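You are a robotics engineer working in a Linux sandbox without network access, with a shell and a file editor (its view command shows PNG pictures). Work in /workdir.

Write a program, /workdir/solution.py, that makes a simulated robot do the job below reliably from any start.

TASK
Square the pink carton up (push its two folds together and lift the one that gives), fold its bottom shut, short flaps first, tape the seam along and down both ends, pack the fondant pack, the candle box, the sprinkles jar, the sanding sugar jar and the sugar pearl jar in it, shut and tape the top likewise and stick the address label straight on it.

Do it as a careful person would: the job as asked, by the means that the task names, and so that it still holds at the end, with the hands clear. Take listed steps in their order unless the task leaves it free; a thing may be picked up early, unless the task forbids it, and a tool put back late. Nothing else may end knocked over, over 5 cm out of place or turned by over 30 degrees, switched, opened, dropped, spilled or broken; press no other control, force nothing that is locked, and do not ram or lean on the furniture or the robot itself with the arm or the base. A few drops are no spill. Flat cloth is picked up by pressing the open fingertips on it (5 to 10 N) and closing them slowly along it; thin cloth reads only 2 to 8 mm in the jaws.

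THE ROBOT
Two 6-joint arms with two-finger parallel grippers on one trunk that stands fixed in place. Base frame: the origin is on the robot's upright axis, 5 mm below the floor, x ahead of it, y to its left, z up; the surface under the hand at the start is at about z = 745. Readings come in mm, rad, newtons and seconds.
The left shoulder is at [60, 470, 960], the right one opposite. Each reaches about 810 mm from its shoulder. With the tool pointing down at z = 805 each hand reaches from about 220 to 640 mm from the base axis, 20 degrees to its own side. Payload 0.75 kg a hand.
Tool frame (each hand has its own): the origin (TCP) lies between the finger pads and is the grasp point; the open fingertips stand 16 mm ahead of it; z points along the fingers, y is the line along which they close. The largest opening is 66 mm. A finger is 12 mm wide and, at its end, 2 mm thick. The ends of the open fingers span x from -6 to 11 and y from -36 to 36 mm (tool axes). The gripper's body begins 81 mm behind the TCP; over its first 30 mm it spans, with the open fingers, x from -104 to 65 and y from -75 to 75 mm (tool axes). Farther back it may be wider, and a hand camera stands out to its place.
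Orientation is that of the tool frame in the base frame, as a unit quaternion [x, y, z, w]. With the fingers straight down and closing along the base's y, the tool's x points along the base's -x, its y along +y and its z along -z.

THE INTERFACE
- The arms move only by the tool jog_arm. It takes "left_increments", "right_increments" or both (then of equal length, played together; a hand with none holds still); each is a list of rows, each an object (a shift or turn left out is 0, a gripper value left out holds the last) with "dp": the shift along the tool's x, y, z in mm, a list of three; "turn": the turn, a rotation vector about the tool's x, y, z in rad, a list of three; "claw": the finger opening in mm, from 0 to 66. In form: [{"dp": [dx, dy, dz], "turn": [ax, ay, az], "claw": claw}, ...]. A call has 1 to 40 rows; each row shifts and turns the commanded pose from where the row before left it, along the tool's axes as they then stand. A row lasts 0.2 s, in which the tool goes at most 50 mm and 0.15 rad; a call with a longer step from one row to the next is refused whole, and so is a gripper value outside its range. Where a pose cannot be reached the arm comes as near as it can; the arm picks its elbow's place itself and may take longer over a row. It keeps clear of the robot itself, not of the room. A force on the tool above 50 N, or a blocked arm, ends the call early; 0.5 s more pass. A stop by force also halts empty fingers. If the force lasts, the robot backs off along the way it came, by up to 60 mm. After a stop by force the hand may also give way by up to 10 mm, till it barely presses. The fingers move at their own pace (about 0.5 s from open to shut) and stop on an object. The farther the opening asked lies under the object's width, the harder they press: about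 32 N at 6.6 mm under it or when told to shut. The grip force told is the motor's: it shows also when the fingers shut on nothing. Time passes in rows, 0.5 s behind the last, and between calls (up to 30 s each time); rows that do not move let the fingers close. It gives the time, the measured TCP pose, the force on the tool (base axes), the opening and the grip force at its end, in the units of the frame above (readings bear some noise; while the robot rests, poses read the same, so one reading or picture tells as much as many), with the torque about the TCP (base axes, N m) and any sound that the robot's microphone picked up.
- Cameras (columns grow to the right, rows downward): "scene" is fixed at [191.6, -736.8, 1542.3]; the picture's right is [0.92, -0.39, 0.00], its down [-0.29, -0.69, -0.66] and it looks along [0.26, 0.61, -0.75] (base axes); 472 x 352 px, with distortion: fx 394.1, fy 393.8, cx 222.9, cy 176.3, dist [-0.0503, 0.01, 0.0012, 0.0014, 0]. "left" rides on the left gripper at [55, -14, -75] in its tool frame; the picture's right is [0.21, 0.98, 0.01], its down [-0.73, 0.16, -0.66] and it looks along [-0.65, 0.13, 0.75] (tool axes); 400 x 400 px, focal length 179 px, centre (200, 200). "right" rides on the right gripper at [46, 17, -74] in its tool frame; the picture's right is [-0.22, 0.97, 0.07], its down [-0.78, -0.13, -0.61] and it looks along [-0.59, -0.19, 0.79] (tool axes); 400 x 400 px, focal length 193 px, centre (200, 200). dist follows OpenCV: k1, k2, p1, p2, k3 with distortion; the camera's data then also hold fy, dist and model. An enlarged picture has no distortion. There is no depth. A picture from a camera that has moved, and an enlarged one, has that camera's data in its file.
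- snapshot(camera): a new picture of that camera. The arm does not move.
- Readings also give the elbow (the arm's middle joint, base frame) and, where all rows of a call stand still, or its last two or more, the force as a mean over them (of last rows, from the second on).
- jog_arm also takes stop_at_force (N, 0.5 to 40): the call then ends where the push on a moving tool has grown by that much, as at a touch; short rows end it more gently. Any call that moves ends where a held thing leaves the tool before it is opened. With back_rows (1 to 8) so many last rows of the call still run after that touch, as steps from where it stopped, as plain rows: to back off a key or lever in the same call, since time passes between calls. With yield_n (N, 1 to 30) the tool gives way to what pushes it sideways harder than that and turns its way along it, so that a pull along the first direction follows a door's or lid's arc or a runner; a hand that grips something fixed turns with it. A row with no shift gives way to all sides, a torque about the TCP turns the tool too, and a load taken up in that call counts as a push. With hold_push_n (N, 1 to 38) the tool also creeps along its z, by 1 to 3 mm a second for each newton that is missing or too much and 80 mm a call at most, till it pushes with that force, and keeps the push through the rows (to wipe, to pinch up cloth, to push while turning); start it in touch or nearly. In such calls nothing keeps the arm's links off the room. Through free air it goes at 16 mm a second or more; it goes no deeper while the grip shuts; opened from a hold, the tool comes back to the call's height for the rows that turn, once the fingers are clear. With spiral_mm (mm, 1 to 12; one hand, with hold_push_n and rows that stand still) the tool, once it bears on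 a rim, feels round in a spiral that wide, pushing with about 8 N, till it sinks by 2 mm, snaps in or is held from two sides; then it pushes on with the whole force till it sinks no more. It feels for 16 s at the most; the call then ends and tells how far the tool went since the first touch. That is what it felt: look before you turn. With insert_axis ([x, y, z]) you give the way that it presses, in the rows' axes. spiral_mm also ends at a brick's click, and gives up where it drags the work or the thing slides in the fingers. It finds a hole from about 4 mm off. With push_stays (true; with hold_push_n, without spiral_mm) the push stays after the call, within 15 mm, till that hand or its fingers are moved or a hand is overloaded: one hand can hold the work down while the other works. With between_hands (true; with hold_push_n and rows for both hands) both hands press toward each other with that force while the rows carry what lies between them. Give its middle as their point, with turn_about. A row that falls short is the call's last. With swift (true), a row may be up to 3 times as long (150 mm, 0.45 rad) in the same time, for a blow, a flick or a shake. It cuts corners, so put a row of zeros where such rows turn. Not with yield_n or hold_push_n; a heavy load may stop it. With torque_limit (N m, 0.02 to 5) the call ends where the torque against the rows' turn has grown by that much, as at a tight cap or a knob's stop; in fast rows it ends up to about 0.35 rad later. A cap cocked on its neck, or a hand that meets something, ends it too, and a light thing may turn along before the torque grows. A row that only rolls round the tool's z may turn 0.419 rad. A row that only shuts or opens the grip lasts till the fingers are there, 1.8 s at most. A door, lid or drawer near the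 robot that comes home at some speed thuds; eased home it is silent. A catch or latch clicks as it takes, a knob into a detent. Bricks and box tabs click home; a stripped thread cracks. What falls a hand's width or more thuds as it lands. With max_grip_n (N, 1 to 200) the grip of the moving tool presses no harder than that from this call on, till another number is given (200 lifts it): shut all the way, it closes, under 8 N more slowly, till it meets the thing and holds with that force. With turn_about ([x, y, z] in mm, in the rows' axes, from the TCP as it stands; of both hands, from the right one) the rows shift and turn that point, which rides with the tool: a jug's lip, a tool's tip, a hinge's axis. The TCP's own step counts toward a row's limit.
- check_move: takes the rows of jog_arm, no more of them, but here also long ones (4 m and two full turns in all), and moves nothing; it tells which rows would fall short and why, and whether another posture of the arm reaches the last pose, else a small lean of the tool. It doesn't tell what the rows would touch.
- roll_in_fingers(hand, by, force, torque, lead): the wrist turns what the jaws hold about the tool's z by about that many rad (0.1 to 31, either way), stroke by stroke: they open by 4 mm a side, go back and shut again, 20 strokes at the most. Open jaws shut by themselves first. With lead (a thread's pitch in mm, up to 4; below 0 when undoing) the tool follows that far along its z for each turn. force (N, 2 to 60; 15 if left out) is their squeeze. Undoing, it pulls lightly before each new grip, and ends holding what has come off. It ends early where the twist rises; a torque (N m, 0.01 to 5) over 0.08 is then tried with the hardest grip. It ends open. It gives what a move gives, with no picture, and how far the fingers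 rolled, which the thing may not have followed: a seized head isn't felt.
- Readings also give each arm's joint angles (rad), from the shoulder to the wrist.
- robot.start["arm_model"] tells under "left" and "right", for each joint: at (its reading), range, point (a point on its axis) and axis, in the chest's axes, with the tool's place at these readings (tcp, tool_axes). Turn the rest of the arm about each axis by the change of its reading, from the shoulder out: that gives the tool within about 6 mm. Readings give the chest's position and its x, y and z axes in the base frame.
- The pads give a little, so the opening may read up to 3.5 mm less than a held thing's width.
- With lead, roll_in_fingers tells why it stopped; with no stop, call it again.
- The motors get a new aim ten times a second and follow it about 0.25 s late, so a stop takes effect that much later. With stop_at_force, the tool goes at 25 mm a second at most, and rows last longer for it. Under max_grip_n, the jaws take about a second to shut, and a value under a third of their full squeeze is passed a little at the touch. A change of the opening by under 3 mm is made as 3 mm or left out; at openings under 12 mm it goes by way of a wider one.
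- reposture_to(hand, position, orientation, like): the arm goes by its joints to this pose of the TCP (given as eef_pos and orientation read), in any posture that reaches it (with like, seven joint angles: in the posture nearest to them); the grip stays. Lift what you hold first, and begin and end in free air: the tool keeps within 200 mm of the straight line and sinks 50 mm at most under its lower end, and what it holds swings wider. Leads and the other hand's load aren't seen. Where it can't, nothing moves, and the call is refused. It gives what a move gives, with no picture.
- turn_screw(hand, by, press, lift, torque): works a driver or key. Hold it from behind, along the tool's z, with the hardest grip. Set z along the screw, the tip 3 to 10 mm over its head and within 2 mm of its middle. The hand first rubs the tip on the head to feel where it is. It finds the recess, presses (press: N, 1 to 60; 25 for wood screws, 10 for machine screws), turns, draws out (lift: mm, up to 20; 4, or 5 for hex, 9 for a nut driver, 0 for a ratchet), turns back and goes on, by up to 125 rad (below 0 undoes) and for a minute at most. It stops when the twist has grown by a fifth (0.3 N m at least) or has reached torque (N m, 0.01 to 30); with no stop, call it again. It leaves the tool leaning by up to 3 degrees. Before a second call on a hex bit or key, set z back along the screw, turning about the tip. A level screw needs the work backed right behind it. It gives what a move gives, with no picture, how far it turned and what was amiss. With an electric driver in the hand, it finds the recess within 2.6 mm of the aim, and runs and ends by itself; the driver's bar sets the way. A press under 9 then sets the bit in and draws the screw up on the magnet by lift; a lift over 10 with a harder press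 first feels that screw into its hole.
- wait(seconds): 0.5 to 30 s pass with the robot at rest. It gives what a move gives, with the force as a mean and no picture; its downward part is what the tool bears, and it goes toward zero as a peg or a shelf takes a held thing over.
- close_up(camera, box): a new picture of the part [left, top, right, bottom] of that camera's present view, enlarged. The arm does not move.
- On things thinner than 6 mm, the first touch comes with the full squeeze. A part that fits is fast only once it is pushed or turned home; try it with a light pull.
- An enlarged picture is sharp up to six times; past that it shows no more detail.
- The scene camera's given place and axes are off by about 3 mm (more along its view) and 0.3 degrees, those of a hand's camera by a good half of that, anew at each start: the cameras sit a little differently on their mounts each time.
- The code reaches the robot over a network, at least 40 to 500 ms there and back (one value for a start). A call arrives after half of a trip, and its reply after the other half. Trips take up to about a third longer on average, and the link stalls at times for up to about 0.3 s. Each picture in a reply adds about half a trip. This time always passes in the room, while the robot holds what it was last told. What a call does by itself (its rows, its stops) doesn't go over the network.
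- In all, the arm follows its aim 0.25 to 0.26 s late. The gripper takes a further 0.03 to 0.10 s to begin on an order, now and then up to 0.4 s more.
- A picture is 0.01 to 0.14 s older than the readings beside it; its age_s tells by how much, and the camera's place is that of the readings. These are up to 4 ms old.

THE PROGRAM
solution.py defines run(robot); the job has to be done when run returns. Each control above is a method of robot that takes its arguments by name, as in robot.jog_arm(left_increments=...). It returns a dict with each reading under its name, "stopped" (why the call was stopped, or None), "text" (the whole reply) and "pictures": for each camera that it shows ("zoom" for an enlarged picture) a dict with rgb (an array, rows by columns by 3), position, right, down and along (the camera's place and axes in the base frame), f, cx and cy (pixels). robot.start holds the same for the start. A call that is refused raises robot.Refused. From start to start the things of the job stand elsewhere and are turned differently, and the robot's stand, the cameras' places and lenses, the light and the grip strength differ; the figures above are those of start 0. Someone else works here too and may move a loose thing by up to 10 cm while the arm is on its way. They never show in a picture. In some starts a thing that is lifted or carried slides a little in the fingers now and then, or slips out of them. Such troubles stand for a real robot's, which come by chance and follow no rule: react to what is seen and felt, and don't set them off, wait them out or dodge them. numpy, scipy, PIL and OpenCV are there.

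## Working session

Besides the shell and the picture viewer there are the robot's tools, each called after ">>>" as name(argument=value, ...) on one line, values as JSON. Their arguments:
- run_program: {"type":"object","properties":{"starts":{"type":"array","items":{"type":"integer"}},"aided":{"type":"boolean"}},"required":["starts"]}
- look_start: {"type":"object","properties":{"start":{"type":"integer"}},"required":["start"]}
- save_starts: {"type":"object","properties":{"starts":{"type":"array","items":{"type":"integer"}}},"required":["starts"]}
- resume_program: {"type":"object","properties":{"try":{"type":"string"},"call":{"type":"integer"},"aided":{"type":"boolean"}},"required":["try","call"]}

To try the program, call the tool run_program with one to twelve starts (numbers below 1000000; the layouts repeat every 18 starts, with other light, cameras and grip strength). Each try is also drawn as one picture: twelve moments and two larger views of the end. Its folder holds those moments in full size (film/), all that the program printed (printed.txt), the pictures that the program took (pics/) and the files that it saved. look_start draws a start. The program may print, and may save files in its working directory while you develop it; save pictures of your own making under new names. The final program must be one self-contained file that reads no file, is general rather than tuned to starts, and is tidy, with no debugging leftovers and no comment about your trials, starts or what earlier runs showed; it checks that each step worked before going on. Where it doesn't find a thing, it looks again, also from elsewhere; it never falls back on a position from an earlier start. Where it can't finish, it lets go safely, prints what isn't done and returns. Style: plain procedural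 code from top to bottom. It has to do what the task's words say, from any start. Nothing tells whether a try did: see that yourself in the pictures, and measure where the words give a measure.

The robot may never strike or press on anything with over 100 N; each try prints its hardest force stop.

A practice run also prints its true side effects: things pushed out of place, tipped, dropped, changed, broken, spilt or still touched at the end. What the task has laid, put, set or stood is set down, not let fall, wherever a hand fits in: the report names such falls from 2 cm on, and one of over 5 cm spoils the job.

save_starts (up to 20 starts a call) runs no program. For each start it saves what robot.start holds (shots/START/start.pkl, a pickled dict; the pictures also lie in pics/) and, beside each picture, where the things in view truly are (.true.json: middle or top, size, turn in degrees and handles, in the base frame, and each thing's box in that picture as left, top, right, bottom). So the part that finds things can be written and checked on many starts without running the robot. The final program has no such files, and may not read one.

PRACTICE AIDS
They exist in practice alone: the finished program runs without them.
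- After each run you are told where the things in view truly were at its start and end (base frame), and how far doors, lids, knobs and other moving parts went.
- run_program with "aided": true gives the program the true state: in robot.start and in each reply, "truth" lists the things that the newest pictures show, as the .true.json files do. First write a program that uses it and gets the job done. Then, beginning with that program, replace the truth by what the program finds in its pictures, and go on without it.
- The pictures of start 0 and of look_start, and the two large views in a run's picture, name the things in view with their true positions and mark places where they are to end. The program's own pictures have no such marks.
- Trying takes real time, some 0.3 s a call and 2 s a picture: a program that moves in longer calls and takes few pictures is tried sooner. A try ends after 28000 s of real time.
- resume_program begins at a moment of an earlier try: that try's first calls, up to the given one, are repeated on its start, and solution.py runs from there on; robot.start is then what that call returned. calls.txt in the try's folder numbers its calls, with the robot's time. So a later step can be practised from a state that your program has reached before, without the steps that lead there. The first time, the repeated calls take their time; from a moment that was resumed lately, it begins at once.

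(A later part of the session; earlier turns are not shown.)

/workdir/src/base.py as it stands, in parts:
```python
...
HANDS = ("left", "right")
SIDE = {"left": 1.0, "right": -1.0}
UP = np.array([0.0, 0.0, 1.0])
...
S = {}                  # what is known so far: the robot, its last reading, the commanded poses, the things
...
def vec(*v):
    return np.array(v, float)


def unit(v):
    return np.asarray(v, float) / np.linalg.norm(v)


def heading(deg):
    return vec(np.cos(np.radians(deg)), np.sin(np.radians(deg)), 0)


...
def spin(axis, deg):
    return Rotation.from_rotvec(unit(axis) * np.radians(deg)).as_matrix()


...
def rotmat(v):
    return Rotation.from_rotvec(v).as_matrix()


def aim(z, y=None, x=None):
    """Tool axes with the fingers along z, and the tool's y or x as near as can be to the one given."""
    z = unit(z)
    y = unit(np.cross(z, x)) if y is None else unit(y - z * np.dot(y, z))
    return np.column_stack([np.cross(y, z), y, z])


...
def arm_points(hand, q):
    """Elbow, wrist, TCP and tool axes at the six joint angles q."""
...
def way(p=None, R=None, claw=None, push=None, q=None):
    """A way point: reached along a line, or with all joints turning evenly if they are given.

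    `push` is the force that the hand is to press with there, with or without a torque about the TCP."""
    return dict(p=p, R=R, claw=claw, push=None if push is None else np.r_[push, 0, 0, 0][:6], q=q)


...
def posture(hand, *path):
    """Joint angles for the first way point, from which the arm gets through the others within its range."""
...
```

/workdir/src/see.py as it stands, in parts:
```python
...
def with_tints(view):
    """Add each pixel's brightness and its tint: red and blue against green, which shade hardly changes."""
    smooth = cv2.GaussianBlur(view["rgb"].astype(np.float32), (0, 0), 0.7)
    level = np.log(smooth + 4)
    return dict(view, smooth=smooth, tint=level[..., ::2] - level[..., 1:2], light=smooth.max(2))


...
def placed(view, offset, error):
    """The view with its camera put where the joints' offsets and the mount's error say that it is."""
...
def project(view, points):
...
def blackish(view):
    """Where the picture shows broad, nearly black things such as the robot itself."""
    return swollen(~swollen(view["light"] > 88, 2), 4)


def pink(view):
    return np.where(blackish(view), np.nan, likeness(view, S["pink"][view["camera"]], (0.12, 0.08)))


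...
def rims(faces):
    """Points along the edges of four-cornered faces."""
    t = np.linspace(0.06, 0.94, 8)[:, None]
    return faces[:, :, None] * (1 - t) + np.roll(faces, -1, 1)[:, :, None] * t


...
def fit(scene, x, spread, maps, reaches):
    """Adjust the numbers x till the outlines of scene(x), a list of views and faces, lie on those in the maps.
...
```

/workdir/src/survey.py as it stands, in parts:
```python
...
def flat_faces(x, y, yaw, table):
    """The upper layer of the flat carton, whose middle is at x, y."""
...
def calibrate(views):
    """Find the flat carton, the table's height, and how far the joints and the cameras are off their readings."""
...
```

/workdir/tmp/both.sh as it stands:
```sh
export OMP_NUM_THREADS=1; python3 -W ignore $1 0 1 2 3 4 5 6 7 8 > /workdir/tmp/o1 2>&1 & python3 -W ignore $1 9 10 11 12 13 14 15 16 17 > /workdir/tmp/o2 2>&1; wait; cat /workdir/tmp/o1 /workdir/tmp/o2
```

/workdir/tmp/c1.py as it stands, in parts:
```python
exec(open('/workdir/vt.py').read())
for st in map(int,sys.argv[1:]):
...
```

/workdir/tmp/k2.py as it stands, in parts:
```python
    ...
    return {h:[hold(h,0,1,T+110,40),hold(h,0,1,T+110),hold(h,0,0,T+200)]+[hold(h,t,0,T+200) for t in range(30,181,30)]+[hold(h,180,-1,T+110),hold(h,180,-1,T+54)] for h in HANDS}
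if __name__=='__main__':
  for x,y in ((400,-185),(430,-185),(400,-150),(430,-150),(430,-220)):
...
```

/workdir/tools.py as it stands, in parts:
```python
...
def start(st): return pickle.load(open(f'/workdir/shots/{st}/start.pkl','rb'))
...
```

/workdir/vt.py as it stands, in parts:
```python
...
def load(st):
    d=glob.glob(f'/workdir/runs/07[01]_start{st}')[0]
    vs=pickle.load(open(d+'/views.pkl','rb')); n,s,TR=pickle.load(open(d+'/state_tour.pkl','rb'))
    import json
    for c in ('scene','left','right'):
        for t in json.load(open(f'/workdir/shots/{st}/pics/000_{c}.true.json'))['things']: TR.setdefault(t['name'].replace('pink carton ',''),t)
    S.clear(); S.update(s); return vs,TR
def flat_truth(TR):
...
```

View /workdir/tmp/a.png

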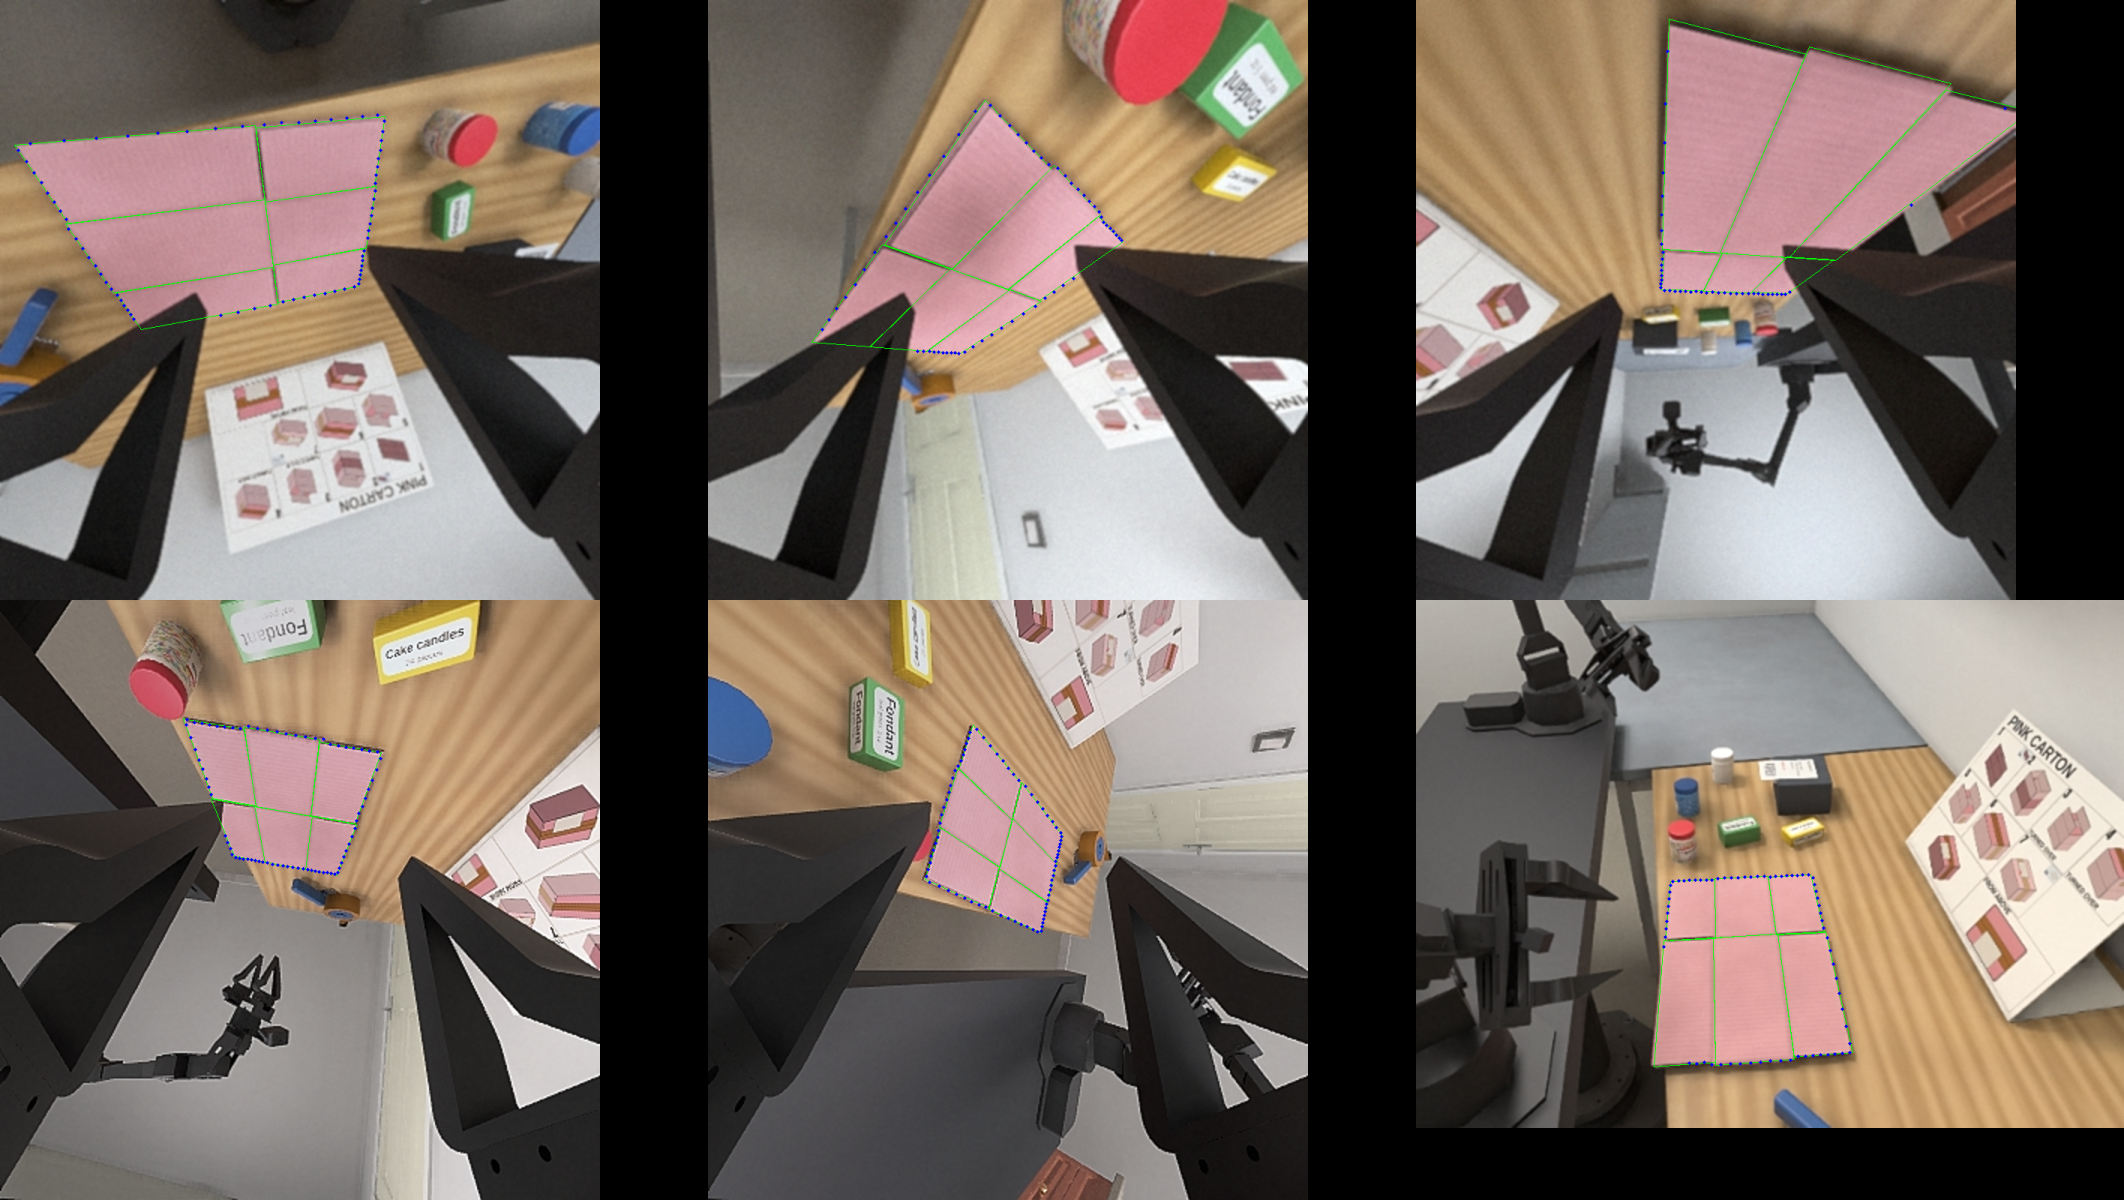

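```bash
cd /workdir && sed -i 's/swollen(~swollen(view\["light"\] > 88, 2), 4)/swollen(~swollen(view["light"] > 88, 4), 7)/' src/see.py && cat > tmp/c2.py <<'E'
exec(open('/workdir/vt.py').read())
for st in map(int,sys.argv[1:]):
    vs,TR=load(st); vs=[with_tints(v) for v in vs]; C,yaw=flat_truth(TR)
    vs,n=calibrate(vs); F=flat_faces(*n,S['table']); D=[]
    for v in vs:
        def sc(x): return [(dict(v,eye=v['eye']+x[:3],axes=rotmat(x[3:])@v['axes']),F)]
        fit(sc,np.zeros(6),[3,3,3,.01,.01,.01],[pink(v)],(4,3,2))
        D.append(({k:w for k,w in v.items() if k not in('rgb','smooth','tint','light')},S['edges'][0][0],S['edges'][1][0]))
    pickle.dump((D,np.r_[(C+75*heading(yaw))[:2],yaw,C[2]],S['offset']),open(f'/workdir/tmp/edges{st}.pkl','wb'))
E
sh tmp/both.sh tmp/c2.py; cat > tmp/c3.py <<'E'
exec(open('/workdir/vt.py').read())
def grav(h,q):
    e,w,p,R=arm_points(h,q); E=lambda q:(lambda e,w,p,R:(1.2*e[2]+0.9*w[2]+0.9*(p-120*R[:,2])[2])*9.81e-3)(*arm_points(h,q))
    return np.array([(E(q+d)-E(q))/1e-5 for d in 1e-5*np.eye(6)])
G={'off':np.tile(np.radians([1,1,1,3,3,4]),2),'cam':np.repeat([1.8,.003,1.8,.003,3,.005],3),'base':np.tile([4,4,4,.007,.007,.007],2),'f':np.tile([.01,2,2],2),'grav':np.tile(np.radians([.1,.1,.1,.5,.5,.5]),1),'link':np.tile([2.]*3,2),'k':np.array([.02,.02]),'pose':vec(20,20,5,20),'shape':np.ones(6)*1.5}
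def solve(st,keys):
    D,tru,off=pickle.load(open(f'/workdir/tmp/edges{st}.pkl','rb'))
    for v,_,_ in D:
        if 'q' in v: v['g']=grav(v['camera'],v['q'])
    def un(x):
        P={k:np.zeros(len(g)) for k,g in G.items()}; i=0
        for k in keys: P[k]=x[i:i+len(G[k])]*G[k]; i+=len(G[k])
        return P
    def f(x):
        P=un(x); n=tru+P['pose']; F=flat_faces(0,0,0,0); s=P['shape']
        F=F+np.stack([(abs(F[...,0])>100)*np.sign(F[...,0])*s[0],(abs(F[...,1])>100)*np.sign(F[...,1])*(s[1]+s[2]*(abs(F[...,1])<124)),s[3]*F[...,0]/185+s[4]*(abs(F[...,0])<100)+s[5]*(abs(F[...,1])>100)],-1)
        pts=rims(F@spin(UP,n[2]).T+n[[0,1,3]]).reshape(-1,3); o=[]
        for v,(fo,at,no),_ in D:
            i=(HANDS+('scene',)).index(v['camera']); j=slice(6*i,6*i+6)
            w=placed(v,None if i==2 else P['off'][j]-P['grav']*v['g'],P['cam'][j])
            if i<2:
                B=vec(60,470*(1-2*i),960); Q=rotmat(P['base'][j][3:]); w['eye']=B+Q@(w['eye']-B)+P['base'][j][:3]; w['axes']=Q@w['axes']
                if 'link' in keys:
                    e,wr,p,R=arm_points(v['camera'],v['q']); w['eye']=w['eye']+np.array([unit(e-B),unit(wr-e),R[:,2]]).T@P['link'][3*i:3*i+3]
                k=P['f'][3*i:3*i+3]; w['f']=w['fy']=v['f']*(1+k[0]); w['cx']=v['cx']+k[1]; w['cy']=v['cy']+k[2]
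                if 'k' in keys: w['dist']=[P['k'][i],0,0,0,0]
            o.append(((project(w,pts[fo])-at)*no).sum(1))
        return np.concatenate(o)
    x=np.zeros(sum(len(G[k]) for k in keys)); x[:12]=np.r_[off['left'],off['right']]/G['off']
    for sc in (3,1,.5,.5):
        m=f(x); J=np.column_stack([(f(x+d)-m)/1e-3 for d in 1e-3*np.eye(len(x))]); s=0*x
        for _ in range(6):
            w=1/(sc**2+(m+J@s)**2)/3; s=-np.linalg.solve(J.T@(w[:,None]*J)+np.eye(len(x)),J.T@(w*m)+x)
        x=x+s
    return un(x),1.48*np.median(abs(f(x))),1.48*np.median(abs(np.concatenate([d[2] for d in D])))
if __name__=='__main__':
  np.set_printoptions(precision=3)
  for ex in sys.argv[1:]:
    keys=['off','cam']+[k for k in ex.split(',') if k]; R=[solve(st,keys) for st in range(18)]
    print(ex,np.mean([r[1:] for r in R],0))
    for k in keys[2:]: A=np.array([r[0][k] for r in R]); print('    ',k,A.mean(0),A.std(0))
E
export OMP_NUM_THREADS=1; python3 tmp/c3.py , pose shape f > tmp/o1 & python3 tmp/c3.py base grav link k > tmp/o2; wait; cat tmp/o1 tmp/o2
```

```text
, [0.523 0.259]
pose [0.418 0.259]
     pose [-1.747  2.672  0.329  2.325] [5.576 3.526 0.469 1.867]
shape [0.432 0.259]
     shape [ 1.233  1.776  0.335  0.453 -0.297  0.722] [0.867 0.662 0.576 0.851 0.586 0.747]
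f [0.49  0.259]
     f [ 0.006 -0.772  0.236  0.007 -1.068 -0.105] [0.007 0.72  0.752 0.008 0.97  0.762]
base [0.372 0.259]
     base [ 3.504 -2.506  0.989 -0.    -0.    -0.     2.039  1.149 -0.091 -0.001  0.009 -0.001] [5.525 2.687 2.829 0.004 0.005 0.002 6.399 1.791 1.62  0.003 0.005 0.001]
grav [0.474 0.259]
     grav [ 0.     0.    -0.     0.005  0.006  0.   ] [0.    0.001 0.001 0.004 0.004 0.   ]
link [0.459 0.259]
     link [ 0.677  0.669  0.639 -0.938 -0.609  1.427] [1.416 1.641 1.744 4.026 2.684 2.638]
k [0.514 0.259]
     k [-0.002 -0.001] [0.01  0.008]
```

```bash
cd /workdir && export OMP_NUM_THREADS=1; python3 tmp/c3.py shape,grav shape,pose shape,grav,pose shape,grav,pose,f > tmp/o1 & python3 tmp/c3.py shape,base shape,grav,base shape,grav,base,f,link > tmp/o2; wait; cat tmp/o1 tmp/o2; python3 - <<'E'
import pickle,numpy as np
for st in (0,1,9,16):
    s=pickle.load(open(f'/workdir/shots/{st}/start.pkl','rb')); print(st,s['chest position'],s['chest axes'],str(s['arm_model']['right'])[:200])
E
```

```text
shape,grav [0.42  0.259]
     shape [ 1.166  1.8    0.355  0.404 -0.309  0.648] [1.    0.717 0.577 1.146 0.627 0.642]
     grav [ 0.     0.    -0.     0.004  0.003  0.   ] [0.    0.001 0.001 0.003 0.003 0.   ]
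shape,pose [0.326 0.259]
     shape [ 1.172  1.779  0.408  0.392 -0.434  0.4  ] [0.291 0.271 0.414 0.43  0.326 0.227]
     pose [0.65  1.226 0.293 1.419] [5.631 3.724 0.507 1.751]
shape,grav,pose [0.312 0.259]
     shape [ 1.008  1.662  0.383  0.379 -0.46   0.423] [0.418 0.32  0.414 0.42  0.3   0.25 ]
     grav [0.    0.    0.    0.004 0.003 0.   ] [0.    0.    0.001 0.002 0.002 0.   ]
     pose [0.141 1.498 0.313 0.257] [5.707 3.713 0.51  1.61 ]
shape,grav,pose,f [0.297 0.259]
     shape [ 0.982  1.657  0.344  0.369 -0.382  0.438] [0.444 0.297 0.385 0.423 0.325 0.247]
     grav [0.    0.    0.    0.004 0.004 0.   ] [0.    0.    0.001 0.002 0.002 0.   ]
     pose [ 0.281  1.528  0.324 -0.163] [5.733 3.655 0.501 1.596]
     f [ 0.    -0.407 -0.467  0.005 -0.585 -0.147] [0.003 0.455 0.471 0.003 0.256 0.269]
shape,base [0.287 0.259]
     shape [ 0.978  1.654  0.381  0.178 -0.617  0.34 ] [0.203 0.154 0.419 0.339 0.253 0.182]
     base [ 2.545  0.02   2.364  0.003  0.001 -0.    -0.45   0.822 -0.382 -0.001  0.005 -0.001] [5.671 2.222 1.901 0.002 0.004 0.002 6.217 1.925 1.346 0.002 0.005 0.001]
shape,grav,base [0.285 0.259]
     shape [ 0.841  1.548  0.376  0.147 -0.616  0.351] [0.247 0.133 0.418 0.354 0.251 0.207]
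     grav [ 0.     0.    -0.     0.002  0.001  0.   ] [0.    0.    0.    0.002 0.001 0.   ]
     base [ 2.834 -0.429  2.227  0.002  0.001 -0.    -0.3    0.898 -0.324 -0.     0.004 -0.001] [5.54  2.127 1.823 0.002 0.004 0.002 6.119 1.833 1.194 0.002 0.005 0.001]
shape,grav,base,f,link [0.271 0.259]
     shape [ 0.856  1.59   0.356  0.168 -0.551  0.347] [0.276 0.153 0.406 0.357 0.265 0.212]
     grav [ 0.     0.    -0.     0.003  0.002  0.   ] [0.    0.    0.    0.002 0.001 0.   ]
     base [ 2.819 -0.027  2.464  0.001  0.001 -0.    -0.479  0.776 -0.243  0.     0.004 -0.001] [5.327 2.158 1.722 0.003 0.004 0.002 5.901 1.903 1.022 0.003 0.005 0.001]
     f [ 0.    -0.418 -0.479  0.004 -0.548 -0.201] [0.003 0.366 0.403 0.002 0.229 0.298]
     link [ 0.022  0.382 -0.18   0.105 -0.327 -0.092] [0.517 0.692 0.958 0.509 0.769 0.71 ]
0 [0.0, 0.2, 960.1] [[1.0, -0.0002, 0.0], [0.0002, 1.0, 0.0], [0.0, 0.0, 1.0]] {'at': [0.87581, 0.11868, 0.0, 1.43867, 0.00297, 1.60623, 0.8704], 'range': [[-3.05433, 3.05433], [-1.81514, 1.22173], [0.0, 0.0], [0.03491, 3.10669], [-3.05433, 3.05433], [-1.8326, 2.19911], [-3.0543
1 [-0.1, -0.1, 960.2] [[1.0, 0.0, 0.0], [0.0, 1.0, 0.0], [0.0, 0.0, 1.0]] {'at': [0.87738, 0.13073, 0.0, 1.48021, 0.00175, 1.55212, 0.87214], 'range': [[-3.05433, 3.05433], [-1.81514, 1.22173], [0.0, 0.0], [0.03491, 3.10669], [-3.05433, 3.05433], [-1.8326, 2.19911], [-3.054
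9 [-0.2, -0.0, 960.1] [[1.0, 0.0, 0.0], [0.0, 1.0, 0.0], [0.0, 0.0, 1.0]] {'at': [1.0643, 0.33179, 0.0, 1.16623, -0.00035, 1.66679, 1.05662], 'range': [[-3.05433, 3.05433], [-1.81514, 1.22173], [0.0, 0.0], [0.03491, 3.10669], [-3.05433, 3.05433], [-1.8326, 2.19911], [-3.054
16 [0.2, -0.1, 960.0] [[1.0, -0.0001, 0.0], [0.0001, 1.0, 0.0], [0.0, 0.0, 1.0]] {'at': [0.72937, 0.22026, 0.0, 1.48301, -0.00035, 1.46293, 0.72571], 'range': [[-3.05433, 3.05433], [-1.81514, 1.22173], [0.0, 0.0], [0.03491, 3.10669], [-3.05433, 3.05433], [-1.8326, 2.19911], [-3.05
```

```bash
cd /workdir && cat > tmp/c4.py <<'E'
exec(open('/workdir/tmp/c3.py').read().split("if __name__")[0])
G['base']=np.tile([10,10,10,.015,.015,.015],2)
for st in map(int,sys.argv[1:]):
    P,r,_=solve(st,['off','cam','shape','base']); k=np.tile([1,1,1,57.3,57.3,57.3],3)
    print(st,P['base']*k[:12],(P['cam']*k)[[0,1,2,6,7,8,12,13,14]],round(r,2))
E
sh tmp/both.sh tmp/c4.py
```

```text
0 [-0.2  0.4  6.6  0.4  0.4  0.1 14.4  1.9 -4.6  0.2  0.   0.3] [ 1.2  1.3 -2.8 -0.9  2.  -0.8  1.3  2.1 -3.2] 0.34
1 [14.7 -1.7  6.1  0.3  0.  -0.1 -1.8  4.6 -0.3 -0.2  0.3  0.2] [-2.6  0.1  0.5 -0.9  1.4 -0.7 -1.1 -0.3 -2. ] 0.34
2 [-3.4  1.6  4.8  0.1 -0.1  0.5 -5.1  2.9 -1.5 -0.2  0.5  0.1] [-0.2  0.8 -1.2 -2.1  2.1 -2.1  0.2 -0.  -0.5] 0.25
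3 [ 2.9 -3.4 -0.2  0.4  0.3 -0.3 -5.1  1.9  1.9 -0.1 -0.1  0. ] [ 2.5 -0.9 -2.2 -0.2  0.4 -0.5 -0.2  3.3 -2.1] 0.23
4 [ 4.8  0.9  5.8  0.2  0.2  0.3 -4.3 -0.8 -1.6  0.1  0.7 -0.3] [-0.7 -0.2 -1.1 -0.3  0.5 -0.3 -0.5 -0.  -1.3] 0.3
5 [14.   0.6  9.9  0.3  0.1  0.   5.   0.4 -0.5  0.   0.1 -0.2] [-3.  -1.8  1.1  0.8 -1.1  0.5  0.9 -1.3  2.6] 0.29
6 [ 5.8  2.7  3.3  0.1  0.3  0.2  5.9 -1.5 -0.8  0.2  0.7 -0.4] [-0.5 -1.1  1.6 -0.6 -1.   2.6  2.2  0.2  1.5] 0.32
7 [-1.2 -1.7  5.4  0.5 -0.  -0.6 -3.1  2.9 -2.3 -0.1  0.4  0.1] [ 0.1  1.9 -0.6  0.6  1.  -0.1 -1.3  0.   1.1] 0.27
8 [-2.8  3.5  6.6  0.1  0.2  0.2 -1.6  3.3  0.6 -0.  -0.1  0.1] [ 1.7 -0.6 -4.5 -1.7  0.7  1.   0.2  2.   0.5] 0.32
9 [ 4.5  0.6  1.   0.2  0.1 -0.2  6.4  0.5  0.2  0.1  0.3 -0.4] [-1.4 -1.3  0.3 -0.2 -0.3  0.4 -1.2 -0.5 -1. ] 0.25
10 [ 0.4 -4.   1.9  0.5 -0.  -0.3  5.7 -1.9 -1.8  0.2  0.7 -0.1] [ 0.3 -2.7 -3.7  0.5  0.3 -0.4 -0.4  3.6 -2.9] 0.21
11 [-0.8 -0.5  3.2  0.3  0.4  0.1 -1.9 -0.6 -0.4  0.1  0.  -0.4] [-2.3  0.2  2.3 -1.7 -1.6  2.1  2.2  2.6 -0.6] 0.26
12 [-13.1  -5.7   3.8   0.6   0.   -0.1 -10.1  -0.5   0.3   0.    0.2  -0.1] [ 3.2 -0.3 -5.2  0.6 -0.   0.4  0.2  0.  -0.6] 0.32
13 [ 6.2  2.6  6.2  0.3  0.8 -0.2 -6.5 -1.3  1.6  0.3  0.6 -0.3] [ 0.  -0.3 -0.4 -1.6  0.6  0.7 -1.4  2.1 -1.3] 0.34
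14 [ 3.9  2.3  2.4  0.2  0.4  0.1 -3.7 -2.9  1.2  0.2  0.8 -0.6] [ 0.5 -1.4  2.7  2.2 -0.8 -2.4  0.3  1.9 -0.2] 0.29
15 [-1.5  0.4  4.5  0.3  0.2 -0.4  3.   2.5 -0.9 -0.2 -0.   0.1] [-0.1 -0.6 -0.2 -1.3  0.  -1.3  1.1  0.6 -1.3] 0.33
16 [ 12.1   1.5   5.8   0.4  -0.3   0.  -10.4  -1.   -0.9   0.1   0.   -0.3] [ 4.2 -0.6 -2.4 -1.4 -0.1  1.8  1.2  0.6 -0.5] 0.3
17 [10.3 -2.  -0.8  0.4 -0.3 -0.4  6.1  0.3 -0.9 -0.   0.2 -0.2] [ 1.8 -2.2 -4.2 -0.6  1.3 -0.2  0.6 -1.  -1.1] 0.26
```

```bash
cd /workdir && python3 - <<'E'
s=open('tmp/c3.py').read()
s=s.replace("'k':np.array([.02,.02]),","'k':np.array([.02,.02]),'bx':np.tile([8,2.5,3],2),'j3':np.tile([.02]*1,2),'tilt':np.tile([.005]*9,2),")
s=s.replace("                if 'link' in keys:","""                w['eye']=w['eye']+P['bx'][3*i:3*i+3]
                if 'j3' in keys:
                    e,wr,p,R=arm_points(v['camera'],v['q']); Q=rotmat(unit(e-B)*P['j3'][i]); w['eye']=B+Q@(w['eye']-B); w['axes']=Q@w['axes']
                if 'link' in keys:""")
open('tmp/c3.py','w').write(s)
E
export OMP_NUM_THREADS=1; python3 tmp/c3.py shape,j3 shape,bx shape,bx,pose > tmp/o1 & python3 tmp/c3.py shape,bx,grav shape,bx,f,grav > tmp/o2; wait; cat tmp/o1 tmp/o2 | grep -v '  shape'
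```

```text
shape,j3 [0.425 0.259]
     j3 [0.001 0.   ] [0.002 0.002]
shape,bx [0.304 0.259]
     bx [ 2.729  0.159  1.587 -1.611  0.717 -2.079] [6.892 1.731 2.112 6.591 1.38  1.984]
shape,bx,pose [0.302 0.259]
     bx [ 0.425 -0.611  2.016 -1.1   -0.183 -1.578] [4.294 1.173 1.6   5.189 1.349 1.826]
     pose [-0.165  0.249  0.188  0.534] [3.072 1.367 0.172 1.619]
shape,bx,grav [0.299 0.259]
     bx [ 3.497 -0.536  1.702 -1.152  0.965 -1.114] [6.968 1.614 1.89  6.564 1.309 1.76 ]
     grav [0.    0.    0.    0.004 0.002 0.   ] [0.    0.    0.    0.002 0.002 0.   ]
shape,bx,f,grav [0.287 0.259]
     bx [ 3.623 -0.415  1.766 -1.289  0.909 -0.622] [6.932 1.595 1.843 6.547 1.375 1.76 ]
     f [ 0.    -0.313 -0.52   0.005 -0.552 -0.156] [0.003 0.433 0.449 0.002 0.229 0.273]
     grav [ 0.     0.    -0.     0.004  0.003  0.   ] [0.    0.    0.    0.002 0.002 0.   ]
```

```bash
cd /workdir && cat > tmp/c5.py <<'E'
exec(open('/workdir/tmp/c3.py').read().split("if __name__")[0].replace("v['cx']+k[1]","v['cx']-.5+k[1]").replace("v['cy']+k[2]","v['cy']-.5+k[2]").replace("s=P['shape']","s=P['shape']+(.9,1.6,.4,.2,-.5,.35)"))
G['base']=np.tile([8,2.5,3,.004,.004,.002],2)
def tcp(P,h,q,tru):
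    i=HANDS.index(h); j=slice(6*i,6*i+6); p,R=arm_points(h,q+P['off'][j]-P['grav']*grav(h,q))[2:]
    B=vec(60,470*(1-2*i),960); Q=rotmat(P['base'][j][3:]); p=B+Q@(p-B)+P['base'][j][:3]+P['bx'][3*i:3*i+3]; n=tru+P['pose']
    return spin(UP,-P['pose'][2])@(p-n[[0,1,3]])
QS={h:[posture(h,way(vec(*p),aim(vec(*z),x=vec(*x)))) for p,z,x in (((400,-120,770),(0,-.2*SIDE[h],-1),(-1,0,0)),((420,-160,900),(0.3,-SIDE[h],-1),(0,0,-1)),((400,-160,860),(.8,0,-1),(0,1,0)))] for h in HANDS}
for st in map(int,sys.argv[1:]):
    tru=pickle.load(open(f'/workdir/tmp/edges{st}.pkl','rb'))[1]
    Ps=[solve(st,['off','cam']+k.split(','))[0] for k in ('base,f,grav,shape','bx,pose','base,pose','bx,pose,grav')]
    print(*np.array([[tcp(P,h,q,tru)-tcp(Ps[0],h,q,tru) for h in HANDS for q in QS[h]] for P in Ps[1:]]).ravel())
E
sh tmp/both.sh tmp/c5.py > tmp/o3; python3 - <<'E'
import numpy as np
np.set_printoptions(precision=1,suppress=True,linewidth=200)
A=np.loadtxt('/workdir/tmp/o3').reshape(18,3,18)
for i in range(3): print(A[:,i].mean(0),A[:,i].std(0),abs(A[:,i]).max(),sep='\n')
E
```

```text
ValueError: could not convert string to float: 'Traceback'

The above exception was the direct cause of the following exception:

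Traceback (most recent call last):
  File "<stdin>", line 3, in <module>
ValueError: could not convert string 'Traceback' to float64 at row 0, column 1.
```

```bash
cd /workdir && tail -1 tmp/o3; sed -i 's/((400,-120,770),(0,-.2\*SIDE\[h\],-1),(-1,0,0))/((400,-20,770),(0,-.4*SIDE[h],-1),(-1,0,0))/; s/((400,-160,860),(.8,0,-1),(0,1,0))/((380,-140,860),(1,-.5,-.5),(0.3,1,0))/; s/(420,-160,900)/(400,-140,900)/' tmp/c5.py; sh tmp/both.sh tmp/c5.py > tmp/o3; tail -1 tmp/o3 | cut -c1-100; python3 - <<'E' 2>&1 | tail -12
import numpy as np
np.set_printoptions(precision=1,suppress=True,linewidth=200)
A=np.loadtxt('/workdir/tmp/o3').reshape(18,3,18)
for i in range(3): print(A[:,i].mean(0),A[:,i].std(0),abs(A[:,i]).max(),sep='\n')
E
```

```text
Failed: the left arm does not reach [ 400. -120.  770.]
0.4544864176435821 -0.2960744346071067 -0.8607225514324455 1.0322645324436555 -0.18829532479144007 -
[ 0.  -0.  -1.1  0.  -0.1 -1.  -0.  -0.  -0.9 -0.3  0.1 -0.4 -0.7 -0.1 -0.7 -0.4  0.  -0.4]
[0.4 0.5 0.8 0.6 0.5 0.8 0.5 0.5 0.7 0.5 0.2 1.1 0.7 0.4 0.8 0.7 0.4 0.8]
2.82489627909672
[ 0.2  0.1 -0.5  0.2 -0.  -0.5  0.1  0.1 -0.4  0.   0.2 -0.4  0.1  0.2 -0.5  0.2  0.2 -0.2]
[0.4 0.4 0.7 0.3 0.4 0.7 0.4 0.4 0.6 0.2 0.2 1.  0.2 0.3 0.7 0.2 0.2 0.7]
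3.1534133885842266
[ 0.1  0.  -0.  -0.   0.1 -0.  -0.   0.  -0.1 -0.1 -0.1  0.  -0.5 -0.2 -0.1 -0.4 -0.1 -0.1]
[0.4 0.5 0.5 0.6 0.6 0.5 0.5 0.6 0.5 0.4 0.2 0.9 0.7 0.4 0.7 0.7 0.4 0.7]
1.8089136370061851
```

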